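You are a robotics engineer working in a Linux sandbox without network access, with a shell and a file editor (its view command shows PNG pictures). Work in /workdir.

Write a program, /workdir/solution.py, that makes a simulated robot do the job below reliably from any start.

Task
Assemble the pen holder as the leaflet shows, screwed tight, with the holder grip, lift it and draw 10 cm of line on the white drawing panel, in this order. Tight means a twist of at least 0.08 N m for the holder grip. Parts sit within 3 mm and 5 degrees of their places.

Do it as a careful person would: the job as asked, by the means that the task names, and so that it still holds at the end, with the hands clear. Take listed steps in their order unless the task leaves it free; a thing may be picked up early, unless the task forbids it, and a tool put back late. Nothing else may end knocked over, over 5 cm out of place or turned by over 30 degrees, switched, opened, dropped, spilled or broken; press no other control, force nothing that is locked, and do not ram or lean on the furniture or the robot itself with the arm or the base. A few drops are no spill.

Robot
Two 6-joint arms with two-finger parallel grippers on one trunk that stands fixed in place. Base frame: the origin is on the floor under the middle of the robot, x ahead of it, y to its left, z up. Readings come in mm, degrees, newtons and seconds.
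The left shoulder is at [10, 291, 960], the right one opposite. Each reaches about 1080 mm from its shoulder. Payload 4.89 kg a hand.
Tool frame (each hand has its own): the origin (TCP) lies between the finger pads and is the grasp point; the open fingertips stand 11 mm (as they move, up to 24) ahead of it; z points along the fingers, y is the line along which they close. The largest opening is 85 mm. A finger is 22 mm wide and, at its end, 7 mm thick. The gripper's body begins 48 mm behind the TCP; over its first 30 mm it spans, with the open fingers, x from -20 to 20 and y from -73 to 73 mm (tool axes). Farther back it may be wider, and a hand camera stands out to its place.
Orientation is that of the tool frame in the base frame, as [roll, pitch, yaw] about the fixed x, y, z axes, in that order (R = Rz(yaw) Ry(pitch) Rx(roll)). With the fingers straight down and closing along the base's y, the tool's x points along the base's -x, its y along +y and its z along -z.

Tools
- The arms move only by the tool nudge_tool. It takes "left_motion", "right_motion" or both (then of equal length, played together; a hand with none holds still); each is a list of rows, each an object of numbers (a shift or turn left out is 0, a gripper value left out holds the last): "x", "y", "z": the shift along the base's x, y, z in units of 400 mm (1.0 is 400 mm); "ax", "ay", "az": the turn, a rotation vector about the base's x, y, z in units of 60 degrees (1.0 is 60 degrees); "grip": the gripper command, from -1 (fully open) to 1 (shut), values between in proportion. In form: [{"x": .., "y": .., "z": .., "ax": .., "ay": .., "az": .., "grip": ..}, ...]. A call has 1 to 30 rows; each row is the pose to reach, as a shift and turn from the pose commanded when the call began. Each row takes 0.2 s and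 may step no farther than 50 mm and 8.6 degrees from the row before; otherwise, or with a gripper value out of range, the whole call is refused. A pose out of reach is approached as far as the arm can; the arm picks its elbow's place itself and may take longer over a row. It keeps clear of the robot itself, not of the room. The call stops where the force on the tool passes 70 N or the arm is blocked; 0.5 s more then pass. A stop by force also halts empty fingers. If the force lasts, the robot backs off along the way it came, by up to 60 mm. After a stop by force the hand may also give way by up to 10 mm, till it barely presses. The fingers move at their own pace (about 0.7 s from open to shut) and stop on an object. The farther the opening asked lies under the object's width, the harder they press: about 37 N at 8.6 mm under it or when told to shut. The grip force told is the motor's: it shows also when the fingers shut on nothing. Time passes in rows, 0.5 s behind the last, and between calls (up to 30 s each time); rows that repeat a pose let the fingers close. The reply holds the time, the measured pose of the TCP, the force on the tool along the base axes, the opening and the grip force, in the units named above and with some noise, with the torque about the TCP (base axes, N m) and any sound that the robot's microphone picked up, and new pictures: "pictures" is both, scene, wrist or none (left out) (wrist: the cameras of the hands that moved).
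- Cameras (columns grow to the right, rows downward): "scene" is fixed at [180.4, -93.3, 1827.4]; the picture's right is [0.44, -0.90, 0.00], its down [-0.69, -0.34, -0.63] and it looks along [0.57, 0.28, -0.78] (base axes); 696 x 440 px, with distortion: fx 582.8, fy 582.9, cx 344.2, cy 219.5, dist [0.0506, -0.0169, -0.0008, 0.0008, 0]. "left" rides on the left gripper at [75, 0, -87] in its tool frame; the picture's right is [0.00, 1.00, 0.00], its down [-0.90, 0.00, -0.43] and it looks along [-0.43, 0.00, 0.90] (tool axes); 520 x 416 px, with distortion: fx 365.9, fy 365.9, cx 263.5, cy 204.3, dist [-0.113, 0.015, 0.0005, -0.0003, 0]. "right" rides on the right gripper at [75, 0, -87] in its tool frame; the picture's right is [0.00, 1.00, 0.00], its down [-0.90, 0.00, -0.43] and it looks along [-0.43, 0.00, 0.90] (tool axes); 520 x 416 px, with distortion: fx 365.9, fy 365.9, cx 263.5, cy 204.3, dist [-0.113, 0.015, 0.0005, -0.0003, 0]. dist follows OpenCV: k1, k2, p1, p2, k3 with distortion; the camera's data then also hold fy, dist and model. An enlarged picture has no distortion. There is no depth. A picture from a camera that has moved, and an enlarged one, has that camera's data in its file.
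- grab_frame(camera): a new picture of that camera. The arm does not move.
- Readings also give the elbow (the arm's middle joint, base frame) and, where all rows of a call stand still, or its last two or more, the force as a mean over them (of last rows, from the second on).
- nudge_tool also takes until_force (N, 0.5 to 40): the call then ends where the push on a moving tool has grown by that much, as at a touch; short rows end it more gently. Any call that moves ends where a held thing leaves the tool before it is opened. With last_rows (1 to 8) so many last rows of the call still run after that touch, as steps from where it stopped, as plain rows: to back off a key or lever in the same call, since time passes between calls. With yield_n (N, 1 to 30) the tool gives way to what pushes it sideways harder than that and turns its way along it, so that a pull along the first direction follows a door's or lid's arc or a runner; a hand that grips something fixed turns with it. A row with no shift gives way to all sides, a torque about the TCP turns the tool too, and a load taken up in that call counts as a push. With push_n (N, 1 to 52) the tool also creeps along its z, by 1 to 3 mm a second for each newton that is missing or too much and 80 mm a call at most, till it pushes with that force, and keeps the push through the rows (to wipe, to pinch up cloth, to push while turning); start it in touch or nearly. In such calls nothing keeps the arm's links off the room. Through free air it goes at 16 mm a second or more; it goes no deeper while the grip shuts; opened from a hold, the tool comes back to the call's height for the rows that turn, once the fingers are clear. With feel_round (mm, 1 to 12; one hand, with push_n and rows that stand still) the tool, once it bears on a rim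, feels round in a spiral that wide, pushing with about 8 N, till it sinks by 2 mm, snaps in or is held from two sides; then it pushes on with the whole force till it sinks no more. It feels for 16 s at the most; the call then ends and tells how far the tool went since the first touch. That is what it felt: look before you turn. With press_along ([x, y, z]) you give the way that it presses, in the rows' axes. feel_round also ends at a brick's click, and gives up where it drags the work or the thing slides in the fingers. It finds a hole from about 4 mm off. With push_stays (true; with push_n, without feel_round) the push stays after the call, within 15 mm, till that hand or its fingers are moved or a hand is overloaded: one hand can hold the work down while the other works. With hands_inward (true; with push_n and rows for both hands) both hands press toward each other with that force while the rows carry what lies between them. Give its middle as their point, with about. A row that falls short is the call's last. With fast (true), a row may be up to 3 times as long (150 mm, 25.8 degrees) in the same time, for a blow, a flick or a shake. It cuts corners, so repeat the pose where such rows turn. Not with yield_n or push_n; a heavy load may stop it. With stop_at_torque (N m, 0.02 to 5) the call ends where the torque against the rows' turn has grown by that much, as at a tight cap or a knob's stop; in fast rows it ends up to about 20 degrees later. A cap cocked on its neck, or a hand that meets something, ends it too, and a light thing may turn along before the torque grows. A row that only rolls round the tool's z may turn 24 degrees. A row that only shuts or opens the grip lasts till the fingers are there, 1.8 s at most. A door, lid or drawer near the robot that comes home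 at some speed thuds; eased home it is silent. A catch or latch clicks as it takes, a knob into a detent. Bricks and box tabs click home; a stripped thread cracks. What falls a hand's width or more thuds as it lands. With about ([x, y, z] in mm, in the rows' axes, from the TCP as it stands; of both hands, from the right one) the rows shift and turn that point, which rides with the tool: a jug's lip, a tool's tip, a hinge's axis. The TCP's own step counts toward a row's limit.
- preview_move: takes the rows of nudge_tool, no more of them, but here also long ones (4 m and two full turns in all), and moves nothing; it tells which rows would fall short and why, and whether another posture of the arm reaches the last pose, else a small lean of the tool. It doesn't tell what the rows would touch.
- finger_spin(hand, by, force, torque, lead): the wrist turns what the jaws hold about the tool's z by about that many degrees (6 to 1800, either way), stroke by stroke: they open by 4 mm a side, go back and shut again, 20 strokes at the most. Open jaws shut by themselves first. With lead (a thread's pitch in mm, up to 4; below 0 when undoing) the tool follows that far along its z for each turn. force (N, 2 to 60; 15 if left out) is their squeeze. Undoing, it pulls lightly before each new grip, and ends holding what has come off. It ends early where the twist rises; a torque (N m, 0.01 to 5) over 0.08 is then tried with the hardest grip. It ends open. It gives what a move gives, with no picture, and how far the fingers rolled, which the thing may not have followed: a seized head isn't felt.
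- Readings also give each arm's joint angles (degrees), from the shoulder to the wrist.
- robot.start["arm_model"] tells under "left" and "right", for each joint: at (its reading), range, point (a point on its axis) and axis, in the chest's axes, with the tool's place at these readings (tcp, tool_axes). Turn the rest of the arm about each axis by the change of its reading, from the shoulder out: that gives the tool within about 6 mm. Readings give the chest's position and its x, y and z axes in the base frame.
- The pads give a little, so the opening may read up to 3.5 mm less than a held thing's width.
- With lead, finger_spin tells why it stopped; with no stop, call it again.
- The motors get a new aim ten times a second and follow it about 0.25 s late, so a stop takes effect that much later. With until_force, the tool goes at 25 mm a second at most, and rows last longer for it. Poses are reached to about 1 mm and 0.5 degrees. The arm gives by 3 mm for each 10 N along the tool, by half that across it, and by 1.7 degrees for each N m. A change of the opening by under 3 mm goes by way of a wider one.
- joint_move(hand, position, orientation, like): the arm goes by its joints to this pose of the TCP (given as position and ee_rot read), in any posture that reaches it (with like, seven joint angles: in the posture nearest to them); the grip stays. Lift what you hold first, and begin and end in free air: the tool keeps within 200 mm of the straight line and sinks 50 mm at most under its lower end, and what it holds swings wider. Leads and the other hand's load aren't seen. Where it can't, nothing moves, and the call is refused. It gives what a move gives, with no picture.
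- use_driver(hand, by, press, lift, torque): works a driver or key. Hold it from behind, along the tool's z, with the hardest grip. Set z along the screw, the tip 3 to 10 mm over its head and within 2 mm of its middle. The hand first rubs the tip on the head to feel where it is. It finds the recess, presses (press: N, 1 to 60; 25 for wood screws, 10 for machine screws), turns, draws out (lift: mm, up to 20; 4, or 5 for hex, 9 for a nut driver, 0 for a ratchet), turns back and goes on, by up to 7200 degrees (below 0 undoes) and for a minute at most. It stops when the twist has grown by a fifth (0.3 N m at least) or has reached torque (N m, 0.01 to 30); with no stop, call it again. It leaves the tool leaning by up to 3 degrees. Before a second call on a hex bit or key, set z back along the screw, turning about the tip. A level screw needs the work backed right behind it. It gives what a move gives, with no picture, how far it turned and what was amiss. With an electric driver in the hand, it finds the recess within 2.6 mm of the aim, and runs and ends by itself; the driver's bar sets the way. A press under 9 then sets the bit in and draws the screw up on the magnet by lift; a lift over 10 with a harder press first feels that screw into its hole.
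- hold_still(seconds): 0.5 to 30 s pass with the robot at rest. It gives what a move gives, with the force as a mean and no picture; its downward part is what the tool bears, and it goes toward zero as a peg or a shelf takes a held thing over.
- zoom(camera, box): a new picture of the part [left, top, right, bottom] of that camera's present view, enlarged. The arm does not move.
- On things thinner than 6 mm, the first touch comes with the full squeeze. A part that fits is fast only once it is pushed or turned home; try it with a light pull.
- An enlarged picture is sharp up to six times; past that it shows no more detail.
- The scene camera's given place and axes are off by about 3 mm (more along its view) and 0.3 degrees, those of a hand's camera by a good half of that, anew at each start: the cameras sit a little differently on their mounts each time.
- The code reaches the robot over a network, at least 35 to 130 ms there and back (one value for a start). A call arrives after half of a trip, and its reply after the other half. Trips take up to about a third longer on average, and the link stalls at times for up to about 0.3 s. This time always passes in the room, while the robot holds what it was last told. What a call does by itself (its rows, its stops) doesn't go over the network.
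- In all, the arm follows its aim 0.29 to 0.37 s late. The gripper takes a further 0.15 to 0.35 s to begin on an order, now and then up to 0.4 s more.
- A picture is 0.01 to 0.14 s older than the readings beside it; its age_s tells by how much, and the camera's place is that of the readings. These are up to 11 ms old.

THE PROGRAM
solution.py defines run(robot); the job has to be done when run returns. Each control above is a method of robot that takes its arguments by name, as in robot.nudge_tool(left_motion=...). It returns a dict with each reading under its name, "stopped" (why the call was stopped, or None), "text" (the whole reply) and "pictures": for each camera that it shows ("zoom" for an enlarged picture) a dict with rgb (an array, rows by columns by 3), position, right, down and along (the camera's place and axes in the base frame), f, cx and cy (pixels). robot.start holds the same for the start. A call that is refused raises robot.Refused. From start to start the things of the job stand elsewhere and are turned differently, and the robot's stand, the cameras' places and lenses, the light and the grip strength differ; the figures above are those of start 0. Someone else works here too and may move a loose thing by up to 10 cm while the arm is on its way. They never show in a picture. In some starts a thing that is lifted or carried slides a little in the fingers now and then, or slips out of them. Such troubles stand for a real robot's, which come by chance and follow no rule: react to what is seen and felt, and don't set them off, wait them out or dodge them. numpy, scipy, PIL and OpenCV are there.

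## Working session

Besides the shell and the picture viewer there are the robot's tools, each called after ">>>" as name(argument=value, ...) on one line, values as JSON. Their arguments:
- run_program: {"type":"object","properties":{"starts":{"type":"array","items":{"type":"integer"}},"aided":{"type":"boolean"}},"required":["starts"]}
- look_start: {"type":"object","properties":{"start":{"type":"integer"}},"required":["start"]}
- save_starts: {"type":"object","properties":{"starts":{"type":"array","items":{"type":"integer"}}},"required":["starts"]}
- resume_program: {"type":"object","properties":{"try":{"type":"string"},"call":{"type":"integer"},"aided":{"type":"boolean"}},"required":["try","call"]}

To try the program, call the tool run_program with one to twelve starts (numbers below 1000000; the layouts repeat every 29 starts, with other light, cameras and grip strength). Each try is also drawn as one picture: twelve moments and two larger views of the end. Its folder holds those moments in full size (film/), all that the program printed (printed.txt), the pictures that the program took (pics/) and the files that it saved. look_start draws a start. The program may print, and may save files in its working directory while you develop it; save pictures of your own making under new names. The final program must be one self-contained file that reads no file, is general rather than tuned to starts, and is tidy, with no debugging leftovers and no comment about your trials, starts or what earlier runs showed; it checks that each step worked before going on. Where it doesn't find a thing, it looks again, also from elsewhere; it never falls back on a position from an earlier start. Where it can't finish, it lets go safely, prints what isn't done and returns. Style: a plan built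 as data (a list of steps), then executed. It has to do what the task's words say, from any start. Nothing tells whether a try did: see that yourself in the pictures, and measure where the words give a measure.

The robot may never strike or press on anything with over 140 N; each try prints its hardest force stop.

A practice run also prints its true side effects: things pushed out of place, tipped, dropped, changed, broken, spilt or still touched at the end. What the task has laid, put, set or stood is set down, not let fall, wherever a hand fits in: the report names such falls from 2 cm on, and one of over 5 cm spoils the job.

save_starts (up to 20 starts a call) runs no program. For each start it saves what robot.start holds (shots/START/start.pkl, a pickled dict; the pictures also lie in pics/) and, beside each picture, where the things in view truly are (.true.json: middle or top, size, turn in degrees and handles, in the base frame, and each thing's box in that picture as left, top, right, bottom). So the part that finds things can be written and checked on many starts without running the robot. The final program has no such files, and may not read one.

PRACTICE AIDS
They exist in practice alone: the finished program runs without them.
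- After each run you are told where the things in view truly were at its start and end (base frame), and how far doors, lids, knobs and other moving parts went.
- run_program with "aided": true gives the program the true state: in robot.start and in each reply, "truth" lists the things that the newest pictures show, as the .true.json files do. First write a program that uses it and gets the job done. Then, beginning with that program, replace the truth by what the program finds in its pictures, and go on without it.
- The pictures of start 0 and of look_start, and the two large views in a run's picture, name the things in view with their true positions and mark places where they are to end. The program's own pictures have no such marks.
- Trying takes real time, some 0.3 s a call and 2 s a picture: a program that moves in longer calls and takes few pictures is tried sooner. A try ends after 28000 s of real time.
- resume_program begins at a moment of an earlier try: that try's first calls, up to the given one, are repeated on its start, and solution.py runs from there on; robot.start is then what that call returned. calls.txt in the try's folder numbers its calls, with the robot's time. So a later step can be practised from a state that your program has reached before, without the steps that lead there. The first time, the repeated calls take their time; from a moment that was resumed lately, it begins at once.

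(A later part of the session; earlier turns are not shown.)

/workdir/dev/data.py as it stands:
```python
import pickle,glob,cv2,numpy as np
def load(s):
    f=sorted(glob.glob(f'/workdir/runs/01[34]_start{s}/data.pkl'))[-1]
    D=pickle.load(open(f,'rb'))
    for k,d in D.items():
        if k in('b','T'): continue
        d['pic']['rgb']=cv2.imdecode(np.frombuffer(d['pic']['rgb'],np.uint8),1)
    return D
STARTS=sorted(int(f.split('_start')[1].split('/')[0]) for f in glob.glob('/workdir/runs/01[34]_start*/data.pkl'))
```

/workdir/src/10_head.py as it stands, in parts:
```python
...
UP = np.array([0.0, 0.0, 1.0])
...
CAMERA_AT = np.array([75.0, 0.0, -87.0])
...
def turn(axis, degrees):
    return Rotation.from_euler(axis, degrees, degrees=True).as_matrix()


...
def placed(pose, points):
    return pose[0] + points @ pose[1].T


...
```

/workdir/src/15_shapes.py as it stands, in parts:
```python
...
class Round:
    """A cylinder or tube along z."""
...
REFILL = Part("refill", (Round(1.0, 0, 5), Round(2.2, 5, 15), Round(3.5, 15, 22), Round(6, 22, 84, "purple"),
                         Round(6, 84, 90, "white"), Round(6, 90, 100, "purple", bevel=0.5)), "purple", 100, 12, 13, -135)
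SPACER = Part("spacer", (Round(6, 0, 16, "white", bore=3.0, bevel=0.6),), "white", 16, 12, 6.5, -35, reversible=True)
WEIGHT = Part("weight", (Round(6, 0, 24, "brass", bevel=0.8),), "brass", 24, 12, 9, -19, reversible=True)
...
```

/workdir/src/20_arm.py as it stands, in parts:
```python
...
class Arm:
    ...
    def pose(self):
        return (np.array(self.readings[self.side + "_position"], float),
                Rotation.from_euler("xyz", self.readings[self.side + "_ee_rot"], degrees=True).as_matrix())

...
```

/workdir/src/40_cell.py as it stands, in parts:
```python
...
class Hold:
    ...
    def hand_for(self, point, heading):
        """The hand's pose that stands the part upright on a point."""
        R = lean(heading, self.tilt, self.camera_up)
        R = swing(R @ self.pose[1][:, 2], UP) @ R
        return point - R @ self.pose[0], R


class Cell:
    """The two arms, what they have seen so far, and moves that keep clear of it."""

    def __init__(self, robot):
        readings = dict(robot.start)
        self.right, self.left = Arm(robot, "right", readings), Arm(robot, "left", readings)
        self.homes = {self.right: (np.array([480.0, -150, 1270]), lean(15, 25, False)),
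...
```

```bash
cd /workdir && cat src/50_steps.py src/90_plan.py dev/debug.py dev/lib.py dev/build.sh
```

```text
# ---------------------------------------------------------------- looking

def survey(cell):
    """Find the barrel and the parts board with both hand cameras, from further places if need be."""
    arms = (cell.left, cell.right)
    for shift in ((0, 0, 0), (60, 80, 20), (-40, -80, 40)):
        for arm in arms:
            arm.move((cell.homes[arm][0] + shift, cell.homes[arm][1]), rest=1, opening=None if arm.hold else FULL_OPENING)
            if cell.fixtures is None:
                arm.calibrate()
        views = [arm.look() for arm in arms]
        barrel = find_barrel(views)
        if barrel.merit > 0.6:
            board = find_board(views, barrel.body.pose[0] + (BOARD_HEIGHT - MOUTH_HEIGHT) * UP, 400)
            if board.merit > 0.65:
                cell.barrel, cell.board = barrel.body, board.body
                cell.fixtures = cell.fixtures or Body(FIXTURES, barrel.body.pose)
                return
    raise Failed("the barrel and the parts board are not to be seen")


def sight_mouth(cell, views, hiders=()):
    """Fit the barrel anew in a view from above and a view from the side, and bring the second camera in line with the first."""
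    above, beside = views
    both = fit(cell.barrel, views, [2.5, 2.5, 1.5, 0, 0, 0], hiders=hiders)
    if both.edge < 0.55:
        return False
    cell.barrel = fit(both.body, [above], [0.7, 0.7, 0, 0, 0, 0], hiders=hiders, blurs=(0.5, 0.25)).body
    seen = fit(cell.barrel, [beside], [0.7, 0.5, 0, 0, 0, 0], (cell.mouth, beside.camera[1]), hiders, (0.5, 0.25)).body
    beside.camera = (beside.camera[0] + cell.mouth - seen.pose[0], beside.camera[1])
    return True


def measure_barrel(cell):
    """Take the place and height of the barrel's mouth from close by."""
    for _ in range(3):
        views = cell.peer_in()
        if sight_mouth(cell, views, cell.mounted()):
            return views
        survey(cell)
    raise Failed("the barrel's mouth cannot be made out")


def view_pair(cell, arm, point, reach, attempt):
    return [cell.look_at(arm, point, reach, side) for side in ((12, -10), (-16, 6), (20, 0))[attempt % 3]]


def confirm(cell, arm, part, views, floor):
    """The pose of a part, if the views show it on that floor and an enlarged picture bears this out."""
    others = cell.bodies(but=part)
    for match in find_part(part, views, floor, others)[:4]:
        if match.merit < 0.55:
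            break
        close = arm.look(placed(match.body.pose, part.middle), 12 + part.length * 0.6)
        match = refine(part, match.body.pose, [*views, close], others)
        check = fit(match.body, [close], [0.5, 0.5, 0, 0, 0, 1], hiders=others, blurs=(0.5, 0.25))
        if check.edge > 0.55 and check.merit > 0.8:
            pose = screw_side_up(match.body.pose, [close]) if part is GRIP else match.body.pose
            if pose:
                return pose
    return None


def locate(cell, part, attempt):
    """Find a part on or beside the board, and note where its neighbours stand; failing that, search the table."""
    arm = cell.right
    for _ in range(3):
        aimed = cell.board.pose[0]
        views = view_pair(cell, arm, aimed + 10 * UP, 115, attempt)
        board = find_board(views, np.array([*aimed[:2], cell.table + BOARD_HEIGHT]), 120)
        if board.merit < 0.65:
            survey(cell)
            continue
        cell.board = board.body
        if np.linalg.norm(board.body.pose[0] - aimed) < 30:
            break
    cell.loose = {}
    for other in cell.waiting:
        if other is not part:
            floor = cell.floor(cell.board.pose[0], 75, max(1.5, other.length / 30))
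            match = best_of(find_part(other, views, floor, cell.bodies()))
            if match.merit > 0.8:
                cell.loose[other] = match.body.pose
    step = max(1.5, part.length / 30)
    pose = confirm(cell, arm, part, views, cell.floor(cell.board.pose[0], 120, step))
    if pose is None:
        raise Mishap(f"the {part.name} is not to be seen")
    return pose


def sight_hold(arm, views):
    """Fit the held part between the fingers, allowing for its having slid there."""
    part, hand = arm.hold.part, arm.pose
    body = Body(part.pieces, compose(hand, arm.hold.pose))
    pivot = (placed(body.pose, (part.length - part.bite / 2) * UP), hand[1])
    match = best_of(fit(body, views, [slide, 0.4, slide, 0.6, swivel, 0.6], pivot, [arm.hand], blurs)
                    for slide, swivel, blurs in ((1.5, 3, (1.5, 0.8, 0.4, 0.25)), (5, 14, (4, 2.5, 1.5, 0.8, 0.4, 0.25))))
    if match.edge < 0.45:
        raise Mishap(f"the {part.name} does not sit in the fingers as it should")
    arm.hold.pose = compose(inverse(hand), match.body.pose)


# ---------------------------------------------------------------- handling

def pick_up(cell, arm, part, pose, goals):
    """Grasp a part and lift it. Gives the heading at which to bring it to the goals."""
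    pick, hold, heading = cell.plan_grasp(arm, part, pose, goals)
    if arm is cell.right:
        cell.watch_mouth(cell.left, heading - 90)
    cell.travel(arm, raised(pick, HOVER))
    centre = placed(pose, part.middle)
    view = arm.look(placed(pose, (part.length - 10) * UP), 20 + part.length / 4)
    seen = fit(Body(part.pieces, pose), [view], [1.5, 1.5, 0, 0, 0, 2], (centre, np.eye(3)), cell.bodies(but=part))
    if seen.edge < 0.5:
        raise Mishap(f"the {part.name} is no longer where it was seen")
    pick = compose(seen.body.pose, compose(inverse(pose), pick))
    arm.grip(part.width + JAW_ROOM)
    if not (arm.move(raised(pick, part.bite + 12), step=20) and arm.settle(raised(pick, part.bite + 12), within=0.7)):
        raise Mishap(f"the way to the {part.name} is blocked")
    if not arm.move(raised(arm.aim, pick[0][2] - arm.pose[0][2]), step=5, rest=1, until_force=6):
        if arm.pose[0][2] > pick[0][2] + 2.5:
            raise Mishap(f"the fingers met something beside the {part.name}")
        arm.move(raised(arm.aim, 1.0))
    arm.grip(0)
    if not hold.fits(arm.opening):
        raise Mishap(f"the fingers did not get hold of the {part.name}")
    slip = (seen.body.pose[0] - compose(arm.pose, hold.pose)[0]) @ arm.pose[1]
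    arm.hold = replace(hold, pose=(hold.pose[0] + slip * [1, 0, 1], hold.pose[1]))
    arm.taken_from = arm.pose
    if not arm.move(raised(arm.aim, 50), step=15):
        raise Mishap(f"the {part.name} does not come free")
    return heading


def let_go(arm):
    """Open the fingers a little, draw them up, and open them wide."""
    room = arm.opening + JAW_ROOM
    arm.hold = None
    arm.grip(min(room, FULL_OPENING))
    arm.move(raised(arm.aim, 50), step=20)
    arm.grip(FULL_OPENING)


def line_up(cell, heading):
    """Hold the part upright short of the mouth, and measure both in the same two pictures."""
    arm = cell.right
    for _ in range(3):
        short = cell.mouth + 12 * UP - 32 * turn("z", heading)[:, 0]
        goal = arm.hold.hand_for(short, heading)
        if np.linalg.norm(goal[0] - arm.aim[0]) > 60:
            cell.travel(arm, goal)
        else:
            arm.move(goal, step=15, rest=1)
        between = (short + cell.mouth) / 2
        views = [arm.look(between + arm.hold.part.length / 2 * UP, 36), cell.left.look(between + 6 * UP, 36)]
        if not sight_mouth(cell, views, [*cell.mounted(), arm.hand, Body(arm.hold.part.pieces, compose(arm.pose, arm.hold.pose))]):
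            survey(cell)
            continue
        sight_hold(arm, views)
        foot, attitude = compose(arm.pose, arm.hold.pose)
        if angle_between(attitude[:, 2], UP) < 4 and np.linalg.norm(foot - short) < 6:
            return
    raise Mishap(f"the {arm.hold.part.name} cannot be lined up with the barrel")


def lower_in(cell, heading, depth, enough):
    """Lower the held part into the mouth; where it meets the rim, try again a little aside."""
    arm = cell.right
    for attempt in range(7):
        if attempt in (0, 2):
            line_up(cell, heading)
        aside = 0.8 * turn("z", 72 * attempt)[:, 0] * (attempt not in (0, 2))
        arm.settle(arm.hold.hand_for(cell.mouth + aside + (8 if arm.hold.part is GRIP else 3) * UP, heading))
        foot = compose(arm.pose, arm.hold.pose)[0]
        arm.move(raised(arm.aim, cell.mouth[2] - depth - foot[2]), step=4, rest=1, until_force=5)
        reached = cell.mouth[2] - compose(arm.pose, arm.hold.pose)[0][2]
        if reached > enough:
            return
        arm.move(raised(arm.aim, reached + 10), step=10)
    raise Mishap(f"the {arm.hold.part.name} does not go onto the barrel")


def sight_seated(cell, part, attitude, views):
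    """The pose of a part on the barrel, and how far it stands over its seat; that is infinite if it is not seen upright there."""
    loose = 2.0 if part is GRIP else 0.0
    match = fit(Body(part.pieces, (cell.seat(part), attitude)), views, [0.6, 0.6, 2.5, loose, loose, 3 * loose],
                (cell.mouth, np.eye(3)), [cell.barrel])
    upright = match.edge > 0.4 and angle_between(match.body.pose[1][:, 2], UP) < 4
    return match.body.pose, match.body.pose[0][2] - cell.seat(part)[2] if upright else np.inf


# ---------------------------------------------------------------- the steps

def find_work(cell, attempt):
    survey(cell)
    measure_barrel(cell)


def put_in(cell, attempt, part):
    """Fetch a part and lower it into the barrel, or the grip onto it."""
    arm = cell.right
    heading = pick_up(cell, arm, part, locate(cell, part, attempt), [cell.mouth, cell.mouth + 40 * UP])
    if part is GRIP:
        lower_in(cell, heading, 2 - part.seat, -1.8 - part.seat)
    else:
        slant = min(arm.hold.tilt, 90 - arm.hold.tilt)
        depth = part.length - part.bite - 1 - 5.7 * np.tan(np.radians(slant))
        lower_in(cell, heading, depth, min(depth - 2, 40))
    attitude = compose(arm.pose, arm.hold.pose)[1]
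    let_go(arm)
    pose, excess = sight_seated(cell, part, swing(attitude[:, 2], UP) @ attitude, cell.peer_in())
    if abs(excess) > (2.5 if part.length + part.seat > 0 else 6):
        raise Mishap(f"the {part.name} is not in its place")
    cell.waiting.remove(part)
    cell.grip = pose if part is GRIP else None


def plan_strokes(cell, arm):
    """The least tilt at which an arm can turn the grip by over a quarter, with the lowest and highest heading for that."""
    direct, hub = arm.heading_to(cell.mouth), cell.mouth + 25 * UP
    for tilt in (0, 12, 20, 28, 36):
        def clear(heading):
            return all(cell.margin(arm, (hub + height * UP, lean(heading, tilt, False))) > 3 for height in (0, 45))

        low, high = (direct + sign * 5 * len(list(itertools.takewhile(clear, direct + sign * np.arange(0, 145, 5)))) - sign * 5
                     for sign in (-1, 1))
        if high - low >= 100:
            return tilt, low, high
    raise Failed("no arm can turn the grip")


def tighten(arm, wrench, heading, low, rest):
    """Turn on in small steps till the twist stands at the tight mark. Gives the heading reached, and whether it does."""
    for heading in np.arange(heading, max(heading - 20, low - 4), -1.5):
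        arm.move(wrench(heading), rest=2)
        if arm.torque[2] - rest > TIGHT:
            return heading, True
    return heading, False


def screw_on(cell, attempt):
    """Turn the grip clockwise, stroke by stroke, till it is tight."""
    arm, viewer = cell.left, cell.right
    cell.watch_mouth(viewer, viewer.heading_to(cell.mouth) + 10)
    tilt, low, high = plan_strokes(cell, arm)
    yaw, foot, tight = bearing(cell.grip[1][:, 0]), cell.grip[0][2], False

    def wrench(heading, sunk=0.0):
        height = max(foot - sunk, cell.mouth[2] - 10) + GRIP.length - 16 + fingertip(GRIP.width) * np.cos(np.radians(tilt))
        return np.array([*cell.mouth[:2], height]), lean(heading, tilt, False)

    start = high - (high - yaw) % 90
    cell.travel(arm, raised(wrench(start), 45))
    arm.grip(52)
    arm.move(wrench(start), step=5, until_force=6)
    turned = 0.0
    while not tight and turned < 6 * 360:
        arm.settle(wrench(start), within=0.7)
        arm.grip(GRIP.width - 3)
        if abs(arm.opening - GRIP.width) > 3:
            raise Mishap("the fingers did not get hold of the grip")
        rest, headings = arm.torque[2], np.linspace(start, low, int((start - low) / 5) + 2)[1:]
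        yaw = low
        if not arm.follow([wrench(h, (start - h) / 360 * THREAD_PITCH) for h in headings], stop_at_torque=0.1):
            yaw = headings[np.argmin([Rotation.from_matrix(wrench(h)[1] @ arm.aim[1].T).magnitude() for h in headings])]
            yaw += Rotation.from_matrix(arm.aim[1] @ wrench(yaw)[1].T).as_rotvec(degrees=True)[2]
            yaw, tight = tighten(arm, lambda h: wrench(h, (start - h) / 360 * THREAD_PITCH), yaw, low, rest)
        turned, foot = turned + start - yaw, foot - (start - yaw) / 360 * THREAD_PITCH
        arm.grip(52)
        if not tight:
            start = high - (high - yaw) % 90
            arm.follow([wrench(h) for h in np.linspace(yaw, start, int(abs(start - yaw) / 8) + 2)[1:]])
    let_go(arm)
    home = replace(GRIP, seat=HOLDER.seat + HOLDER.length - GRIP.length)
    cell.grip, excess = sight_seated(cell, home, turn("z", yaw), [arm.look(cell.mouth, 30), viewer.look(cell.mouth, 34)])
    if not tight or excess > 1.5:
        raise Mishap("the grip does not screw home")


def find_lane(cell):
    """Find the drawing panel and a clean stretch on it."""
    arm = cell.left
    level = (PANEL_HEIGHT - MOUTH_HEIGHT) * UP
    for shift in ((0, 0, 0), (60, 80, 20), (-40, -80, 40)):
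        cell.travel(arm, (cell.homes[arm][0] + shift, cell.homes[arm][1]))
        panel = find_slab(PANEL, range(0, 180, 6), [arm.look()], cell.mouth + level, 400)
        if panel.edge > 0.4:
            view = cell.look_at(arm, panel.body.pose[0], 150, distance=360)
            panel = fit(panel.body, [view], [3, 3, 0, 0, 0, 1], blurs=(3, 1.5, 0.8))
            if panel.edge > 0.5:
                return free_lane(panel.body, view)
    raise Failed("the drawing panel is not to be seen")


def stand_holder(cell, heading):
    """Put the held holder back into its stand."""
    arm, seat = cell.left, cell.seat(HOLDER)
    cell.travel(arm, arm.hold.hand_for(seat + 70 * UP, heading))
    for attempt in range(6):
        if attempt in (0, 3):
            sight_hold(arm, [arm.look(seat + 150 * UP, 55), cell.right.look(seat + 130 * UP, 85)])
        aside = 0.8 * turn("z", 90 * attempt)[:, 0] * (attempt % 3 > 0)
        arm.settle(arm.hold.hand_for(seat + aside + 58 * UP, heading + (0, 1.5, -1.5)[attempt % 3]))
        arm.move(raised(arm.aim, -59), step=4, rest=1, until_force=7)
        short = compose(arm.pose, arm.hold.pose)[0][2] - seat[2]
        if short < 3 or (short < 15 and attempt > 3):
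            return let_go(arm)
        arm.move(raised(arm.aim, 70 - short), step=15, rest=1)
    raise Mishap("the holder does not go back into its stand")


def draw_line(cell, attempt):
    """Lift the holder by its grip, draw a line with it, stand it back, and measure the line."""
    arm = cell.left
    start, end = find_lane(cell)
    pose = (cell.seat(HOLDER), swing(cell.grip[1][:, 2], UP) @ cell.grip[1])
    heading = pick_up(cell, arm, HOLDER, pose, [start, end, start + 90 * UP, cell.seat(HOLDER) + 70 * UP])
    square = bearing(arm.pose[1][:, 1]) + np.arange(0, 360, 90)
    cell.travel(arm, arm.hold.hand_for(start + 25 * UP, heading))
    sight_hold(arm, [arm.look(start + 100 * UP, 55)])
    arm.move(arm.hold.hand_for(start + 8 * UP, heading), step=10)
    if arm.move(raised(arm.aim, -22), step=1.0, until_force=2):
        raise Mishap("the tip does not meet the panel")
    touch = raised(arm.pose, 1.3)
    arm.move(touch, rest=1)
    arm.move((touch[0] + end - start, touch[1]), step=4.5, rest=1)
    arm.move(raised(arm.aim, 20), step=10)
    stand_holder(cell, cell.best_heading(arm, arm.hold, [cell.seat(HOLDER) + h * UP for h in (0, 70)], square)[0])
    length = drawn_length((start, end), cell.look_at(arm, (start + end) / 2, 85))
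    if length < 105:
        raise Mishap(f"the line is only {length} mm long")
    print(f"The line is {length} mm long.")


def clear_hands(cell, attempt=0):
    for arm in (cell.left, cell.right):
        cell.park(arm)


def recover(cell):
    """Put down whatever a hand still holds, and draw both hands up, open."""
    for arm in (cell.left, cell.right):
        if arm.hold and arm.hold.fits(arm.opening):
            cell.travel(arm, raised(arm.taken_from, HOVER))
            arm.move(arm.taken_from, step=5, until_force=5)
        if arm.opening < FULL_OPENING - 5:
            let_go(arm)


# ---------------------------------------------------------------- the plan

PLAN = [
    ("find the barrel and the parts", find_work, ()),
    ("put the refill into the barrel", put_in, (REFILL,)),
    ("put the spacer into the barrel", put_in, (SPACER,)),
    ("put the weight into the barrel", put_in, (WEIGHT,)),
    ("set the grip on the barrel", put_in, (GRIP,)),
    ("screw the grip tight", screw_on, ()),
    ("draw the line", draw_line, ()),
    ("take the hands away", clear_hands, ()),
]
ATTEMPTS = 2


def carry_out(cell, action, arguments):
    """Do one step, and begin it again after a mishap."""
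    for attempt in range(ATTEMPTS):
        try:
            return action(cell, attempt, *arguments)
        except Mishap as mishap:
            print(f"Mishap: {mishap}.")
            recover(cell)
    raise Failed(f"{ATTEMPTS} attempts failed")


def run(robot):
    cell = Cell(robot)
    for number, (name, action, arguments) in enumerate(PLAN):
        try:
            carry_out(cell, action, arguments)
        except (Failed, robot.Refused) as failure:
            print(f"Stopped: {failure}. Not done: {'; '.join(step[0] for step in PLAN[number:])}.")
            return
    print("All done.")


# ======== dev only
import pickle, time, sys, os
_G = globals(); _n = [0]; _cells = []
def _ov(view, bodies, hiders=()):
    im = np.ascontiguousarray(view.rgb[..., ::-1].astype(np.uint8))
    for b in bodies:
        for v, pts, n, l in Outline(b, [view], hiders).edges:
            for q in view.pixels(placed(b.pose, pts)):
                cv2.circle(im, tuple(int(round(x * 16)) for x in q), 16, (0, 255, 0), -1, cv2.LINE_AA, 4)
    return im
def _save(tag, views, bodies):
    _n[0] += 1
    ims = [_ov(v, bodies)[:416] for v in views]
    cv2.imwrite('ov_%02d_%s.jpg' % (_n[0], tag), np.hstack(ims))
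_log = open('log.txt', 'w')
def L(*a):
    t = _cells[0].right.readings['time'] if _cells else 0
    print('%.0f' % t, *[np.round(x, 2).tolist() if isinstance(x, np.ndarray) else round(float(x), 2) if isinstance(x, (float, np.floating)) else x for x in a], file=_log, flush=True)
def _wrap(name, after, owner=None):
    f = getattr(owner, name) if owner else _G[name]
    def g(*a, **k):
        r = f(*a, **k); after(r, *a, **k); return r
    setattr(owner, name, g) if owner else _G.__setitem__(name, g)
_wrap('__init__', lambda r, self, robot: _cells.append(self), Cell)
def _truth(name):
    for t in _cells[0].right.readings.get('truth') or []:
        if name in t['name'] and 'board' not in t['name']: return t['centre'], t['tilt']
def _fit(r, body, views, spread, *a, **k):
    who = sys._getframe(2).f_code.co_name
    if who == '<genexpr>': who = sys._getframe(4).f_code.co_name
    if who not in ('refine', 'find_slab', 'find_board', 'find_barrel'):
        L('  fit', who, 'e', r.edge, 'c', r.colour, 'moved', r.body.pose[0] - body.pose[0], 'tilt', angle_between(r.body.pose[1][:, 2], UP))
        if who not in ('sight_mouth', 'sight_hold', 'calibrate'): _save(who, views, [r.body])
_wrap('fit', _fit)
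_wrap('find_part', lambda r, part, *a: L('find_part', part.name, [(np.round(placed(m.body.pose, part.middle)).tolist(), round(angle_between(m.body.pose[1][:, 2], UP)), round(float(m.edge), 2), round(float(m.colour), 2)) for m in r[:4]]))
_wrap('find_board', lambda r, *a: L('board', r.body.pose[0] if r.body else None, r.edge, r.colour))
_wrap('find_barrel', lambda r, *a: L('barrel', r.body.pose[0] if r.body else None, r.edge, r.colour))
_wrap('sight_mouth', lambda r, cell, *a: L('mouth', r, cell.mouth))
def _sh(r, arm, views, *a):
    pose = compose(arm.pose, arm.hold.pose)
    L('hold', arm.hold.part.name, 'foot', pose[0], 'centre', placed(pose, arm.hold.part.middle), 'tilt', angle_between(pose[1][:, 2], UP), 'true', _truth(arm.hold.part.name))
    _save('hold', views, [Body(arm.hold.part.pieces, pose), _cells[0].barrel])
_wrap('sight_hold', _sh)
_wrap('plan_grasp', lambda r, cell, arm, part, *a: L('grasp', part.name, 'at', r[0][0], 'z', r[0][1][:, 2], 'tilt', r[1].tilt, r[1].camera_up, 'heading', r[2], 'margin', cell.margin(arm, r[0]), 'roll', arm.roll(r[0])), Cell)
def _fol(r, arm, poses, opening=None, **o):
    if not r or o: L('  follow', arm.side, r, arm.readings['stopped'], 'short by', poses[-1][0] - arm.pose[0], 'F', arm.force, 'T', arm.torque, 'w', arm.opening, o)
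_wrap('follow', _fol, Arm)
_wrap('settle', lambda r, arm, goal, **k: L('  settled', arm.pose[0] - goal[0]), Arm)
_wrap('grip', lambda r, arm, w: L('  grip', w, arm.opening) if w < 1 else None, Arm)
_fi = Failed.__init__
def _finit(self, *a): L('RAISE', *a); _fi(self, *a)
Failed.__init__ = _finit
_wrap('plan_strokes', lambda r, *a: L('strokes', *r))
_wrap('tighten', lambda r, arm, w, h, low, rest: L('tighten from', h, 'to', *r, 'rest', rest, 'T', arm.torque))
_wrap('sight_seated', lambda r, cell, part, *a: L('seated', part.name, r[1]))
_wrap('free_lane', lambda r, *a: L('lane', r))
_wrap('find_slab', lambda r, pieces, *a: L('panel', r.body.pose[0] if r.body else None, r.edge, r.colour) if pieces is PANEL else None)
_wrap('move', lambda r, arm, goal, **k: L('  twist', arm.torque[2]) if k.get('rest') == 2 else None, Arm)
import glob,sys
sys.path.insert(0,'/workdir/dev')
exec(''.join(open(f).read() for f in sorted(glob.glob('/workdir/src/*.py'))))
from data import load,STARTS
from montage import montage
def mkview(d,mount=None,balance=(1,1,1)):
    mount=mount or (CAMERA_AT,CAMERA_AXES)
    return View(d['pic'],compose(d['pose'],mount),Body(gripper(d['w']),d['pose']),balance)
def overlay(view,bodies,hiders=(),crop=None,size=None,img=None):
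    im=np.ascontiguousarray((view.rgb if img is None else img)[...,::-1].astype(np.uint8)); k=1; o=np.zeros(2)
    if crop is not None:
        c,r=crop; o=view.pixels(c)-r*view.scale(c); k=size/(2*r*view.scale(c))
        im=cv2.warpAffine(im,np.array([[k,0,-k*o[0]],[0,k,-k*o[1]]]),(size,size),flags=cv2.INTER_CUBIC)
    for b in bodies:
        for v,pts,n,l in Outline(b,[view],hiders).edges:
            for q in (view.pixels(b.pose[0]+pts@b.pose[1].T)-o)*k:
                cv2.circle(im,tuple(int(round(x*16)) for x in q),16,(0,255,0),-1,cv2.LINE_AA,4)
    return im
I3=np.eye(3)
NOHAND=Body((Block((1,1),-500,-499),),(np.zeros(3),I3))
_mc={}
def mounts(s,D):
    import os,pickle
    f=f'/tmp/mount{s}.pkl'
    if not os.path.exists(f):
        out={}
        for side in ('left','right'):
            v=View(D['survey_'+side]['pic'],(CAMERA_AT,CAMERA_AXES),NOHAND,(1,1,1))
            m=fit(Body(OPEN_PADS,(np.zeros(3),I3)),[v],[2,2,3,.1,.1,.1],pivot=(CAMERA_AT,I3))
            px=v.rgb.reshape(-1,3); px=px[(px.max(1)<245)&(px.min(1)>40)]
            g=np.exp(-np.median(np.log(px/px[:,1:2]),0))
            out[side]=(compose(inverse(m.body.pose),(CAMERA_AT,CAMERA_AXES)),g)
        pickle.dump(out,open(f,'wb'))
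    return pickle.load(open(f,'rb'))
def views(s):
    D=load(s); M=mounts(s,D)
    return D,{k:mkview(d,*M[d['side']]) for k,d in D.items() if k not in('b','T')}
NAMES={'refill':REFILL,'spacer':SPACER,'weight':WEIGHT,'grip':GRIP}
#!/bin/bash
# usage: build.sh [extra files appended]
cd /workdir; cat src/*.py "$@" > solution.py; python3 -c "import ast;ast.parse(open('/workdir/solution.py').read())"
```

```bash
cd /workdir && ls runs/016_start7 runs/016_start16 && cat runs/016_start7/log.txt && cat runs/016_start16/log.txt
```

```text
runs/016_start16:
calls.txt
film
film.png
log.txt
ov_01_confirm.jpg
ov_02_pick_up.jpg
ov_03_hold.jpg
ov_04_sight_seated.jpg
pics
printed.txt
solution.py

runs/016_start7:
calls.txt
film
film.png
log.txt
ov_01_confirm.jpg
ov_02_pick_up.jpg
ov_03_hold.jpg
ov_04_sight_seated.jpg
pics
printed.txt
solution.py
2   fit calibrate e 0.69 c 0.0 moved [0.86, 1.24, 2.29] tilt 155.01
4   fit calibrate e 0.68 c 0.0 moved [1.12, 1.46, -2.35] tilt 155.22
4 barrel [690.14, 79.6, 1035.32] 0.49 0.78
4 board [761.79, -83.11, 901.32] 0.52 0.84
14   fit sight_mouth e 0.87 c 0.83 moved [0.1, 0.55, 0.11] tilt 0.0
14   fit sight_mouth e 0.89 c 0.01 moved [-0.04, -0.02, 0.0] tilt 0.0
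14   fit sight_mouth e 0.81 c 0.9 moved [0.11, -0.02, 0.65] tilt 0.0
14 mouth True [690.2, 80.13, 1035.42]
26 board [762.4, -82.13, 901.42] 0.71 0.93
26 find_part grip [([724.0, -106.0, 914.0], 0, 0.73, 0.9), ([724.0, -106.0, 914.0], 0, 0.73, 0.9)]
26 find_part weight [([738.0, -44.0, 913.0], 0, 0.63, 0.51), ([738.0, -43.0, 907.0], 90, 0.2, 0.42), ([740.0, -45.0, 907.0], 90, 0.19, 0.34)]
26 find_part spacer [([786.0, -120.0, 909.0], 0, 0.71, 0.73), ([695.0, -18.0, 887.0], 0, 0.09, 0.92), ([838.0, -18.0, 888.0], 0, 0.09, 0.91), ([739.0, -157.0, 887.0], 0, 0.09, 0.92)]
26 find_part refill [([801.0, -58.0, 954.0], 0, 0.67, 0.62)]
26   fit confirm e 0.68 c 0.59 moved [-0.05, 0.14, 0.0] tilt 0.0
26 grasp refill at [792.3, -63.71, 1013.27] z [0.35, 0.24, -0.91] tilt 25 True heading 48.44 margin 23.65 roll 161.09
45   fit pick_up e 0.87 c 0.68 moved [0.08, -0.54, 0.0] tilt 0.0
49   settled [-0.03, 0.01, 0.53]
51   follow right True None short by [0.43, 0.49, -0.16] F [0.5, 1.2, 0.7] T [-0.02, 0.01, 0.01] w 21.4 {'until_force': 6}
53   grip 0 12.2
57   fit sight_mouth e 0.81 c 0.18 moved [-0.19, 0.18, 0.07] tilt 0.0
57   fit sight_mouth e 0.81 c 0.07 moved [0.03, 0.12, 0.0] tilt 0.0
57   fit sight_mouth e 0.8 c 0.41 moved [-0.08, -0.19, 0.47] tilt 0.0
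57 mouth True [690.04, 80.43, 1035.49]
57   fit sight_hold e 0.68 c 0.84 moved [0.0, 0.57, 0.53] tilt 0.32
57   fit sight_hold e 0.68 c 0.84 moved [0.04, 0.55, 0.54] tilt 0.3
57 hold refill foot [668.76, 56.0, 1047.23] centre [668.71, 55.72, 1097.23] tilt 0.32 true ([669.0, 55.0, 1097.0], 0)
61   settled [0.11, -0.43, 0.89]
66   follow right True None short by [-0.67, 0.13, -0.78] F [0.7, 0.8, 0.9] T [-0.03, 0.03, 0.03] w 12.2 {'until_force': 5}
73   fit sight_seated e 0.8 c 0.07 moved [1.15, -0.36, -8.84] tilt 0.0
73 seated refill -8.84
73 RAISE the refill is not in its place
84 board [762.21, -82.42, 901.49] 0.62 0.96
84 find_part grip [([724.0, -106.0, 913.0], 0, 0.67, 0.89), ([724.0, -106.0, 913.0], 0, 0.67, 0.89)]
84 find_part weight [([738.0, -44.0, 913.0], 0, 0.61, 0.43), ([737.0, -43.0, 907.0], 90, 0.33, 0.3), ([735.0, -48.0, 908.0], 90, 0.28, 0.22), ([740.0, -48.0, 908.0], 90, 0.26, 0.21)]
84 find_part spacer [([786.0, -121.0, 909.0], 0, 0.68, 0.71), ([704.0, -148.0, 887.0], 0, 0.09, 0.92), ([732.0, -153.0, 887.0], 0, 0.09, 0.92), ([694.0, -18.0, 887.0], 0, 0.08, 0.93)]
84 find_part refill []
84 RAISE the refill is not to be seen
84 RAISE 2 attempts failed
2   fit calibrate e 0.65 c 0.0 moved [0.64, -0.63, -1.52] tilt 155.09
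4   fit calibrate e 0.67 c 0.0 moved [0.62, -1.2, -2.72] tilt 155.19
4 barrel [841.31, 128.89, 1036.24] 0.48 0.76
4 board [767.27, -38.24, 902.24] 0.59 0.85
15   fit sight_mouth e 0.88 c 0.8 moved [-1.54, 1.13, -0.56] tilt 0.0
15   fit sight_mouth e 0.91 c 0.03 moved [-0.18, -0.21, 0.0] tilt 0.0
15   fit sight_mouth e 0.81 c 0.86 moved [0.38, 0.23, 0.73] tilt 0.0
15 mouth True [839.58, 129.82, 1035.68]
20 board [766.43, -37.01, 901.68] 0.64 0.94
20 find_part grip [([744.0, -76.0, 914.0], 0, 0.7, 0.9), ([744.0, -76.0, 914.0], 0, 0.7, 0.9), ([810.0, -22.0, 913.0], 7, 0.22, 0.09), ([811.0, -19.0, 914.0], 0, 0.17, 0.1)]
20 find_part weight [([820.0, -28.0, 914.0], 0, 0.72, 0.72), ([829.0, -30.0, 891.0], 0, 0.32, 0.49), ([822.0, -22.0, 908.0], 90, 0.21, 0.47), ([823.0, -31.0, 908.0], 90, 0.21, 0.48)]
20 find_part spacer [([735.0, 37.0, 888.0], 0, 0.15, 0.92), ([706.0, -93.0, 888.0], 9, 0.12, 0.9), ([847.0, -16.0, 888.0], 0, 0.06, 0.93), ([835.0, 17.0, 888.0], 0, 0.08, 0.89)]
20 find_part refill [([789.0, 3.0, 954.0], 0, 0.61, 0.65)]
20   fit confirm e 0.76 c 0.61 moved [-0.14, -0.17, 0.0] tilt 0.0
20 grasp refill at [776.39, -9.11, 1008.71] z [0.52, 0.48, -0.71] tilt 45 True heading 45.19 margin 41.99 roll 159.48
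31   fit pick_up e 0.86 c 0.64 moved [0.25, 0.1, 0.0] tilt 0.0
35   settled [-0.55, 0.12, -0.41]
37   follow right True None short by [-0.15, -0.82, -0.28] F [-0.1, 0.0, 1.1] T [0.01, -0.01, -0.01] w 22.1 {'until_force': 6}
38   grip 0 12.0
42   fit sight_mouth e 0.55 c 0.04 moved [1.05, -0.27, -0.21] tilt 0.0
42   fit sight_mouth e 0.41 c 0.0 moved [-0.68, -0.31, 0.0] tilt 0.0
42   fit sight_mouth e 0.76 c 0.31 moved [0.49, 0.49, 0.0] tilt 0.0
42 mouth True [839.95, 129.24, 1035.47]
42   fit sight_hold e 0.73 c 0.73 moved [0.48, -0.03, 1.29] tilt 0.45
42   fit sight_hold e 0.73 c 0.73 moved [0.46, -0.01, 1.3] tilt 0.44
42 hold refill foot [817.23, 106.98, 1048.87] centre [816.84, 106.91, 1098.87] tilt 0.45 true ([817.0, 107.0, 1098.0], 1)
45   settled [0.11, -0.15, -0.5]
50   follow right True None short by [-0.01, -0.55, 0.44] F [-1.5, 0.3, 1.1] T [0.02, 0.01, 0.01] w 12.0 {'until_force': 5}
56   fit sight_seated e 0.8 c 0.13 moved [0.27, 1.17, -7.11] tilt 0.0
56 seated refill -7.11
56 RAISE the refill is not in its place
61 board [766.49, -37.19, 901.47] 0.66 0.94
61 find_part grip [([744.0, -76.0, 913.0], 0, 0.74, 0.9), ([744.0, -76.0, 913.0], 0, 0.74, 0.9), ([812.0, -35.0, 914.0], 0, 0.11, 0.12), ([811.0, -28.0, 914.0], 0, 0.07, 0.14)]
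61 find_part weight [([820.0, -27.0, 913.0], 0, 0.75, 0.74), ([822.0, -28.0, 912.0], 168, 0.58, 0.75), ([824.0, -22.0, 899.0], 119, 0.35, 0.57), ([820.0, -28.0, 914.0], 124, 0.34, 0.58)]
61 find_part spacer [([745.0, 30.0, 909.0], 0, 0.21, 0.92), ([735.0, 40.0, 887.0], 0, 0.18, 0.93), ([793.0, -106.0, 887.0], 0, 0.12, 0.89), ([693.0, -44.0, 887.0], 0, 0.1, 0.91)]
61 find_part refill []
61 RAISE the refill is not to be seen
61 RAISE 2 attempts failed
```

```bash
cd /workdir && python3 dev/montage.py /tmp/m.png 1 1.0 runs/016_start7/ov_04_sight_seated.jpg runs/016_start16/ov_04_sight_seated.jpg runs/016_start16/ov_03_hold.jpg; cat dev/montage.py
```

```text
import sys, cv2, numpy as np
def montage(files, out, cols=3, scale=1.0, labels=None):
    ims=[cv2.imread(f) if isinstance(f,str) else f for f in files]
    ims=[cv2.resize(i,None,fx=scale,fy=scale,interpolation=cv2.INTER_AREA if scale<1 else cv2.INTER_CUBIC) for i in ims]
    h=max(i.shape[0] for i in ims); w=max(i.shape[1] for i in ims)
    rows=(len(ims)+cols-1)//cols
    M=np.zeros((rows*h,cols*w,3),np.uint8)
    for k,i in enumerate(ims):
        r,c=divmod(k,cols); M[r*h:r*h+i.shape[0],c*w:c*w+i.shape[1]]=i
        lab=labels[k] if labels else (files[k].split('/')[-1] if isinstance(files[k],str) else str(k))
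        cv2.putText(M,str(lab),(c*w+4,r*h+16),cv2.FONT_HERSHEY_SIMPLEX,0.5,(0,0,255),1,cv2.LINE_AA)
    cv2.imwrite(out,M)
if __name__=='__main__':
    montage(sys.argv[4:],sys.argv[1],int(sys.argv[2]),float(sys.argv[3]))
```

View /tmp/m.png

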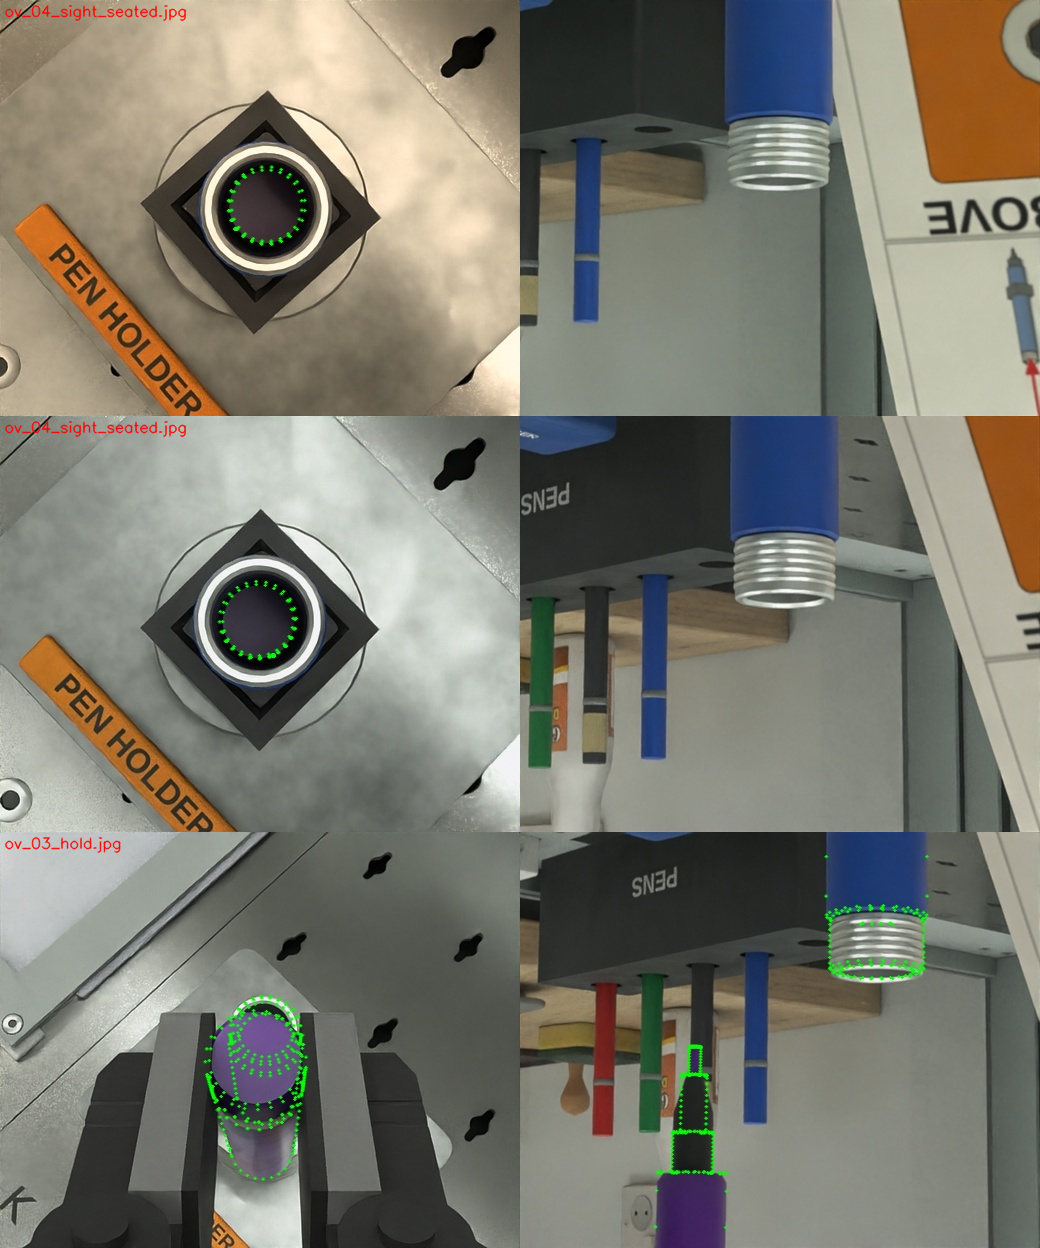

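```bash
cd /workdir && python3 - <<'E'
import re
def sub(f,a,b,n=1):
    s=open(f).read(); assert s.count(a)>=1,(f,a); open(f,'w').write(s.replace(a,b) if n==0 else s.replace(a,b,n))
sub('src/15_shapes.py','Round(6, 0, 16, "white", bore=3.0, bevel=0.6)','Round(6, 0, 16, "white", bore=2.9, bevel=0.8)')
sub('src/15_shapes.py','Round(6, 90, 100, "purple", bevel=0.5)','Round(6, 90, 100, "purple", bevel=0.7)')
sub('src/50_steps.py','''    if abs(excess) > (2.5 if part.length + part.seat > 0 else 6):
''','''    if not (abs(excess) < 2.5 if part.length + part.seat > 0 else excess < 6):
''')
sub('src/50_steps.py','''        short = cell.mouth + 12 * UP - 32 * turn("z", heading)[:, 0]
''','''        short = cell.mouth + 12 * UP - arm.hold.stand_off() * turn("z", heading)[:, 0]
''')
sub('src/40_cell.py','''        return point - R @ self.pose[0], R

''','''        return point - R @ self.pose[0], R

    def stand_off(self):
        """How far short of the barrel's mouth the part has to hang for the hand's camera to see past it."""
        eye = placed(self.hand_for(12 * UP, 0), CAMERA_AT)
        shadow = eye[0] + (self.part.width / 2 - eye[0]) * eye[2] / (eye[2] - 12 - self.part.length)
        return float(np.clip(shadow + 15, 32, 60))

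''')
E
cat > dev/ed.py <<'E'
def sub(f,a,b):
    f='/workdir/'+f
    s=open(f).read(); assert s.count(a)==1,(f,s.count(a),a); open(f,'w').write(s.replace(a,b))
E
dev/build.sh dev/debug.py
```

```text
(no output)
```

>>> run_program(starts=[7,16], aided=true)

```text
start 7: the program ran to its end; ended at 496 s after 255 calls; force stops 0; side effects: none; picture: runs/017_start7/film.png
truly, at the start (base frame, mm): felt refill middle [801.0, -58.0, 955.0], turned -103.0 degrees; spacer middle [786.0, -121.0, 910.0], turned -103.0 degrees; brass weight middle [738.0, -44.0, 914.0], turned -103.0 degrees; holder grip middle [724.0, -106.0, 914.0], turned -103.0 degrees; white drawing panel middle [748.0, 318.0, 884.0], turned -90.0 degrees; holder barrel middle [690.0, 80.0, 975.0], turned -90.0 degrees; assembly stand middle [690.0, 80.0, 917.0], turned -90.0 degrees
truly, at the end (base frame, mm): holder grip middle [690.0, 80.0, 1039.0], turned -39.0 degrees; white drawing panel middle [748.0, 318.0, 884.0], turned -90.0 degrees; holder barrel middle [690.0, 80.0, 975.0], turned -92.0 degrees; pen cap middle [680.0, -223.0, 893.0], turned -70.0 degrees; assembly stand middle [690.0, 80.0, 917.0], turned -90.0 degrees; ruler middle [622.0, -328.0, 882.0], turned -88.0 degrees
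truly, parts that move: wavy front clamp lever turns from 0 (shut) to 90 (open) degrees: -0 at the start, -0 to -0 on the way, -0 at the end; main switch turns from 0 (shut) to 90 (open) degrees: 90 at the start, 90 to 90 on the way, 90 at the end; wavy rear clamp lever turns from 0 (shut) to 90 (open) degrees: -0 at the start, -0 to -0 on the way, -0 at the end; wand switch slides from 0 (shut) to 8 (open) mm: 0 at the start, 0 to 0 on the way, 0 at the end; light knob turns from 0 (shut) to 90 (open) degrees: 90 at the start, 90 to 90 on the way, 90 at the end; spiral front clamp lever turns from 0 (shut) to 90 (open) degrees: -0 at the start, -0 to -0 on the way, -0 at the end
The line is 123 mm long.
All done.

start 16: the program ran to its end; ended at 95 s after 52 calls; force stops 0; side effects: none; picture: runs/017_start16/film.png
truly, at the start (base frame, mm): felt refill middle [789.0, 2.0, 955.0], turned -74.0 degrees; spacer middle [679.0, -12.0, 886.0], turned -27.0 degrees; brass weight middle [820.0, -27.0, 914.0], turned 83.0 degrees; holder grip middle [745.0, -76.0, 914.0], turned -74.0 degrees; white drawing panel middle [898.0, 367.0, 884.0], turned -90.0 degrees
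truly, at the end (base frame, mm): felt refill middle [840.0, 130.0, 951.0], turned -57.0 degrees; spacer middle [679.0, -12.0, 886.0], turned -27.0 degrees; brass weight middle [820.0, -27.0, 914.0], turned 83.0 degrees; holder grip middle [745.0, -76.0, 914.0], turned -74.0 degrees; white drawing panel middle [898.0, 367.0, 884.0], turned -90.0 degrees; holder barrel middle [840.0, 130.0, 975.0], turned -90.0 degrees; pen holder parts board middle [767.0, -37.0, 912.0], turned -74.0 degrees; assembly stand middle [840.0, 130.0, 917.0], turned -90.0 degrees; pen cap middle [830.0, -173.0, 893.0], turned -70.0 degrees; drawing frame middle [900.0, 375.0, 883.0], turned -90.0 degrees; ruler middle [772.0, -278.0, 882.0], turned -88.0 degrees; circle stencil middle [842.0, -305.0, 881.0], turned -78.0 degrees; pen middle [909.0, 466.0, 894.0], turned 107.0 degrees; board eraser middle [1000.0, -192.0, 894.0], turned -6.0 degrees; wavy front clamp lever middle [791.0, 565.0, 894.0], turned to -0.0 degrees (shut 0.0, open 90.0); light knob middle [455.0, -20.0, 785.0], turned to 90.0 degrees (shut 0.0, open 90.0)
truly, parts that move: wavy front clamp lever turns from 0 (shut) to 90 (open) degrees: -0 at the start, -0 to -0 on the way, -0 at the end; wavy rear clamp lever turns from 0 (shut) to 90 (open) degrees: -0 at the start, -0 to -0 on the way, -0 at the end; main switch turns from 0 (shut) to 90 (open) degrees: 90 at the start, 90 to 90 on the way, 90 at the end; light knob turns from 0 (shut) to 90 (open) degrees: 90 at the start, 90 to 90 on the way, 90 at the end; wand switch slides from 0 (shut) to 8 (open) mm: 0 at the start, 0 to 0 on the way, 0 at the end
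Mishap: the spacer is not to be seen.
Mishap: the spacer is not to be seen.
Stopped: 2 attempts failed. Not done: put the spacer into the barrel; put the weight into the barrel; set the grip on the barrel; screw the grip tight; draw the line; take the hands away.
```

```bash
cd /workdir && cut -c1-230 runs/017_start7/log.txt | awk '$1>=200' | grep -v "fit sight_mouth" | head -120
```

```text
206   fit pick_up e 0.85 c 0.95 moved [1.45, -0.46, 0.0] tilt 0.0
211   settled [0.11, 0.26, -0.91]
213   follow right True None short by [0.12, 0.3, -0.55] F [-0.1, 0.2, -0.3] T [-0.01, -0.01, 0.01] w 35.1 {'until_force': 6}
214   grip 0 24.8
220 mouth False [690.04, 79.79, 1035.57]
224 barrel [690.62, 79.5, 1036.03] 0.49 0.79
224 board [761.89, -82.22, 902.03] 0.6 0.92
230 mouth True [690.96, 80.61, 1036.6]
230   fit sight_hold e 0.71 c 0.93 moved [-1.81, -2.19, -6.33] tilt 8.86
230   fit sight_hold e 0.72 c 0.92 moved [-1.85, -2.22, -6.22] tilt 8.5
230 hold grip foot [648.42, 33.31, 1042.51] centre [649.71, 34.64, 1054.87] tilt 8.5 true ([649.0, 34.0, 1055.0], 9)
232 mouth True [690.8, 79.98, 1036.24]
232   fit sight_hold e 0.79 c 0.94 moved [-0.28, -0.42, -0.0] tilt 0.91
232   fit sight_hold e 0.79 c 0.94 moved [-0.22, -0.41, -0.01] tilt 0.87
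232 hold grip foot [650.76, 34.67, 1049.11] centre [650.82, 34.86, 1061.61] tilt 0.91 true ([650.0, 35.0, 1062.0], 1)
235   settled [-0.03, -0.27, 0.21]
237   follow right False stopped in row 5 (right hand): the force on the tool changed by as much as was asked; the commanded pose now lies on the row's line, as far along as the tool got short by [-0.55, -0.42, -1.92] F [0.8, 0.0,
249   fit sight_seated e 0.84 c 0.97 moved [-0.65, 0.36, -0.04] tilt 0.35
249 seated grip -0.04
256 strokes 0 -168.33 111.67
264   follow left True None short by [-0.3, -1.32, -0.6] F [0.1, 0.1, 0.2] T [-0.03, -0.03, 0.02] w 52.4 {'until_force': 6}
268   settled [0.1, -0.38, 0.3]
281   follow left True None short by [0.1, -1.62, -0.8] F [0.5, -1.3, 0.2] T [-0.16, -0.03, 0.01] w 25.0 {'stop_at_torque': 0.1}
296   settled [0.2, 0.32, -0.3]
309   follow left True None short by [0.3, -1.32, -0.13] F [-1.2, -1.0, 0.0] T [-0.13, 0.05, 0.04] w 24.9 {'stop_at_torque': 0.1}
321   settled [-0.2, 0.62, 0.13]
335   follow left True None short by [0.0, -1.52, -0.25] F [0.5, -2.7, 0.4] T [-0.24, 0.04, 0.06] w 24.7 {'stop_at_torque': 0.1}
347   settled [-0.6, 0.12, 0.55]
360   follow left True None short by [-0.1, -1.52, -0.68] F [0.8, -1.8, -0.4] T [-0.15, -0.11, 0.0] w 25.0 {'stop_at_torque': 0.1}
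373   settled [-0.3, 0.12, 0.18]
377   follow left False stopped in row 10 (left hand): the torque grew by the amount asked; the commanded pose is now the measured one short by [-0.2, -2.02, -0.46] F [0.5, -0.7, 0.2] T [0.05, -0.05, 0.0] w 24.9 {'stop_at_torque':
379   twist 0.0
380   twist 0.01
381   twist 0.14
382   twist 0.16
384   twist 0.12
385   twist 0.12
386   twist 0.18
386 tighten from 59.0 to 50.0 True rest -0.01 T [0.11, -0.1, 0.18]
392   fit sight_seated e 0.81 c 0.96 moved [-0.71, 0.29, -0.26] tilt 0.0
392 seated grip -0.26
396 panel [752.8, 324.85, 885.24] 0.7 0.89
408   fit find_lane e 0.9 c 0.86 moved [-3.02, -0.49, 0.0] tilt 0.0
408 lane [[689.9, 236.77, 885.24], [689.72, 361.77, 885.24]]
408 grasp holder at [690.8, 79.98, 1056.44] z [0.0, 0.0, -1.0] tilt 0 False heading -6.22 margin 60.69 roll -22.45
411   fit pick_up e 0.63 c 0.85 moved [-0.48, 0.04, 0.0] tilt 0.0
418   settled [0.48, 0.27, -0.24]
420   follow left True None short by [0.33, 0.2, 0.21] F [0.3, 0.0, 0.0] T [0.02, 0.01, -0.03] w 34.8 {'until_force': 6}
421   grip 0 25.4
425   fit sight_hold e 0.63 c 0.71 moved [0.03, -2.16, -2.92] tilt 0.93
425   fit sight_hold e 0.64 c 0.71 moved [0.09, -2.17, -3.19] tilt 0.94
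425 hold holder foot [690.37, 233.95, 907.26] centre [690.99, 235.01, 982.25] tilt 0.94 true ([689.0, 236.0, 1048.0], 1)
431   follow left False stopped in row 18 (left hand): the force on the tool changed by as much as was asked; the commanded pose now lies on the row's line, as far along as the tool got short by [0.03, 0.19, -7.42] F [-0.4, -0.1, 
443   fit sight_hold e 0.56 c 0.83 moved [-0.39, 0.21, 2.68] tilt 0.44
443   fit sight_hold e 0.56 c 0.84 moved [-0.37, 0.2, 2.72] tilt 0.45
443 hold holder foot [690.99, 80.26, 972.67] centre [690.45, 80.51, 1047.67] tilt 0.45 true ([690.0, 81.0, 1110.0], 1)
447   settled [0.16, 0.19, -0.07]
450   follow left False stopped in row 12 (left hand): the force on the tool changed by as much as was asked; the commanded pose now lies on the row's line, as far along as the tool got short by [0.23, -0.04, -21.68] F [-1.4, -0.9
458   settled [-0.64, 0.11, 0.43]
461   follow left False stopped in row 12 (left hand): the force on the tool changed by as much as was asked; the commanded pose now lies on the row's line, as far along as the tool got short by [0.4, 0.29, -22.34] F [-0.4, -0.2, 
468   settled [0.37, 0.18, -0.37]
472   follow left False stopped in row 16 (left hand): the force on the tool changed by as much as was asked; the commanded pose now lies on the row's line, as far along as the tool got short by [-0.3, 0.49, -7.53] F [-0.2, 0.1, 0
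474   fit sight_hold e 0.57 c 0.83 moved [0.26, 0.22, -0.02] tilt 0.28
474   fit sight_hold e 0.57 c 0.83 moved [0.28, 0.25, -0.02] tilt 0.29
474 hold holder foot [690.41, 80.54, 970.45] centre [690.22, 80.22, 1045.45] tilt 0.28 true ([690.0, 80.0, 1108.0], 0)
480   settled [-0.19, 0.21, 0.11]
484   follow left True None short by [-0.62, -0.24, -0.16] F [-0.2, 0.3, -0.1] T [0.13, -0.04, 0.05] w 24.7 {'until_force': 7}
```

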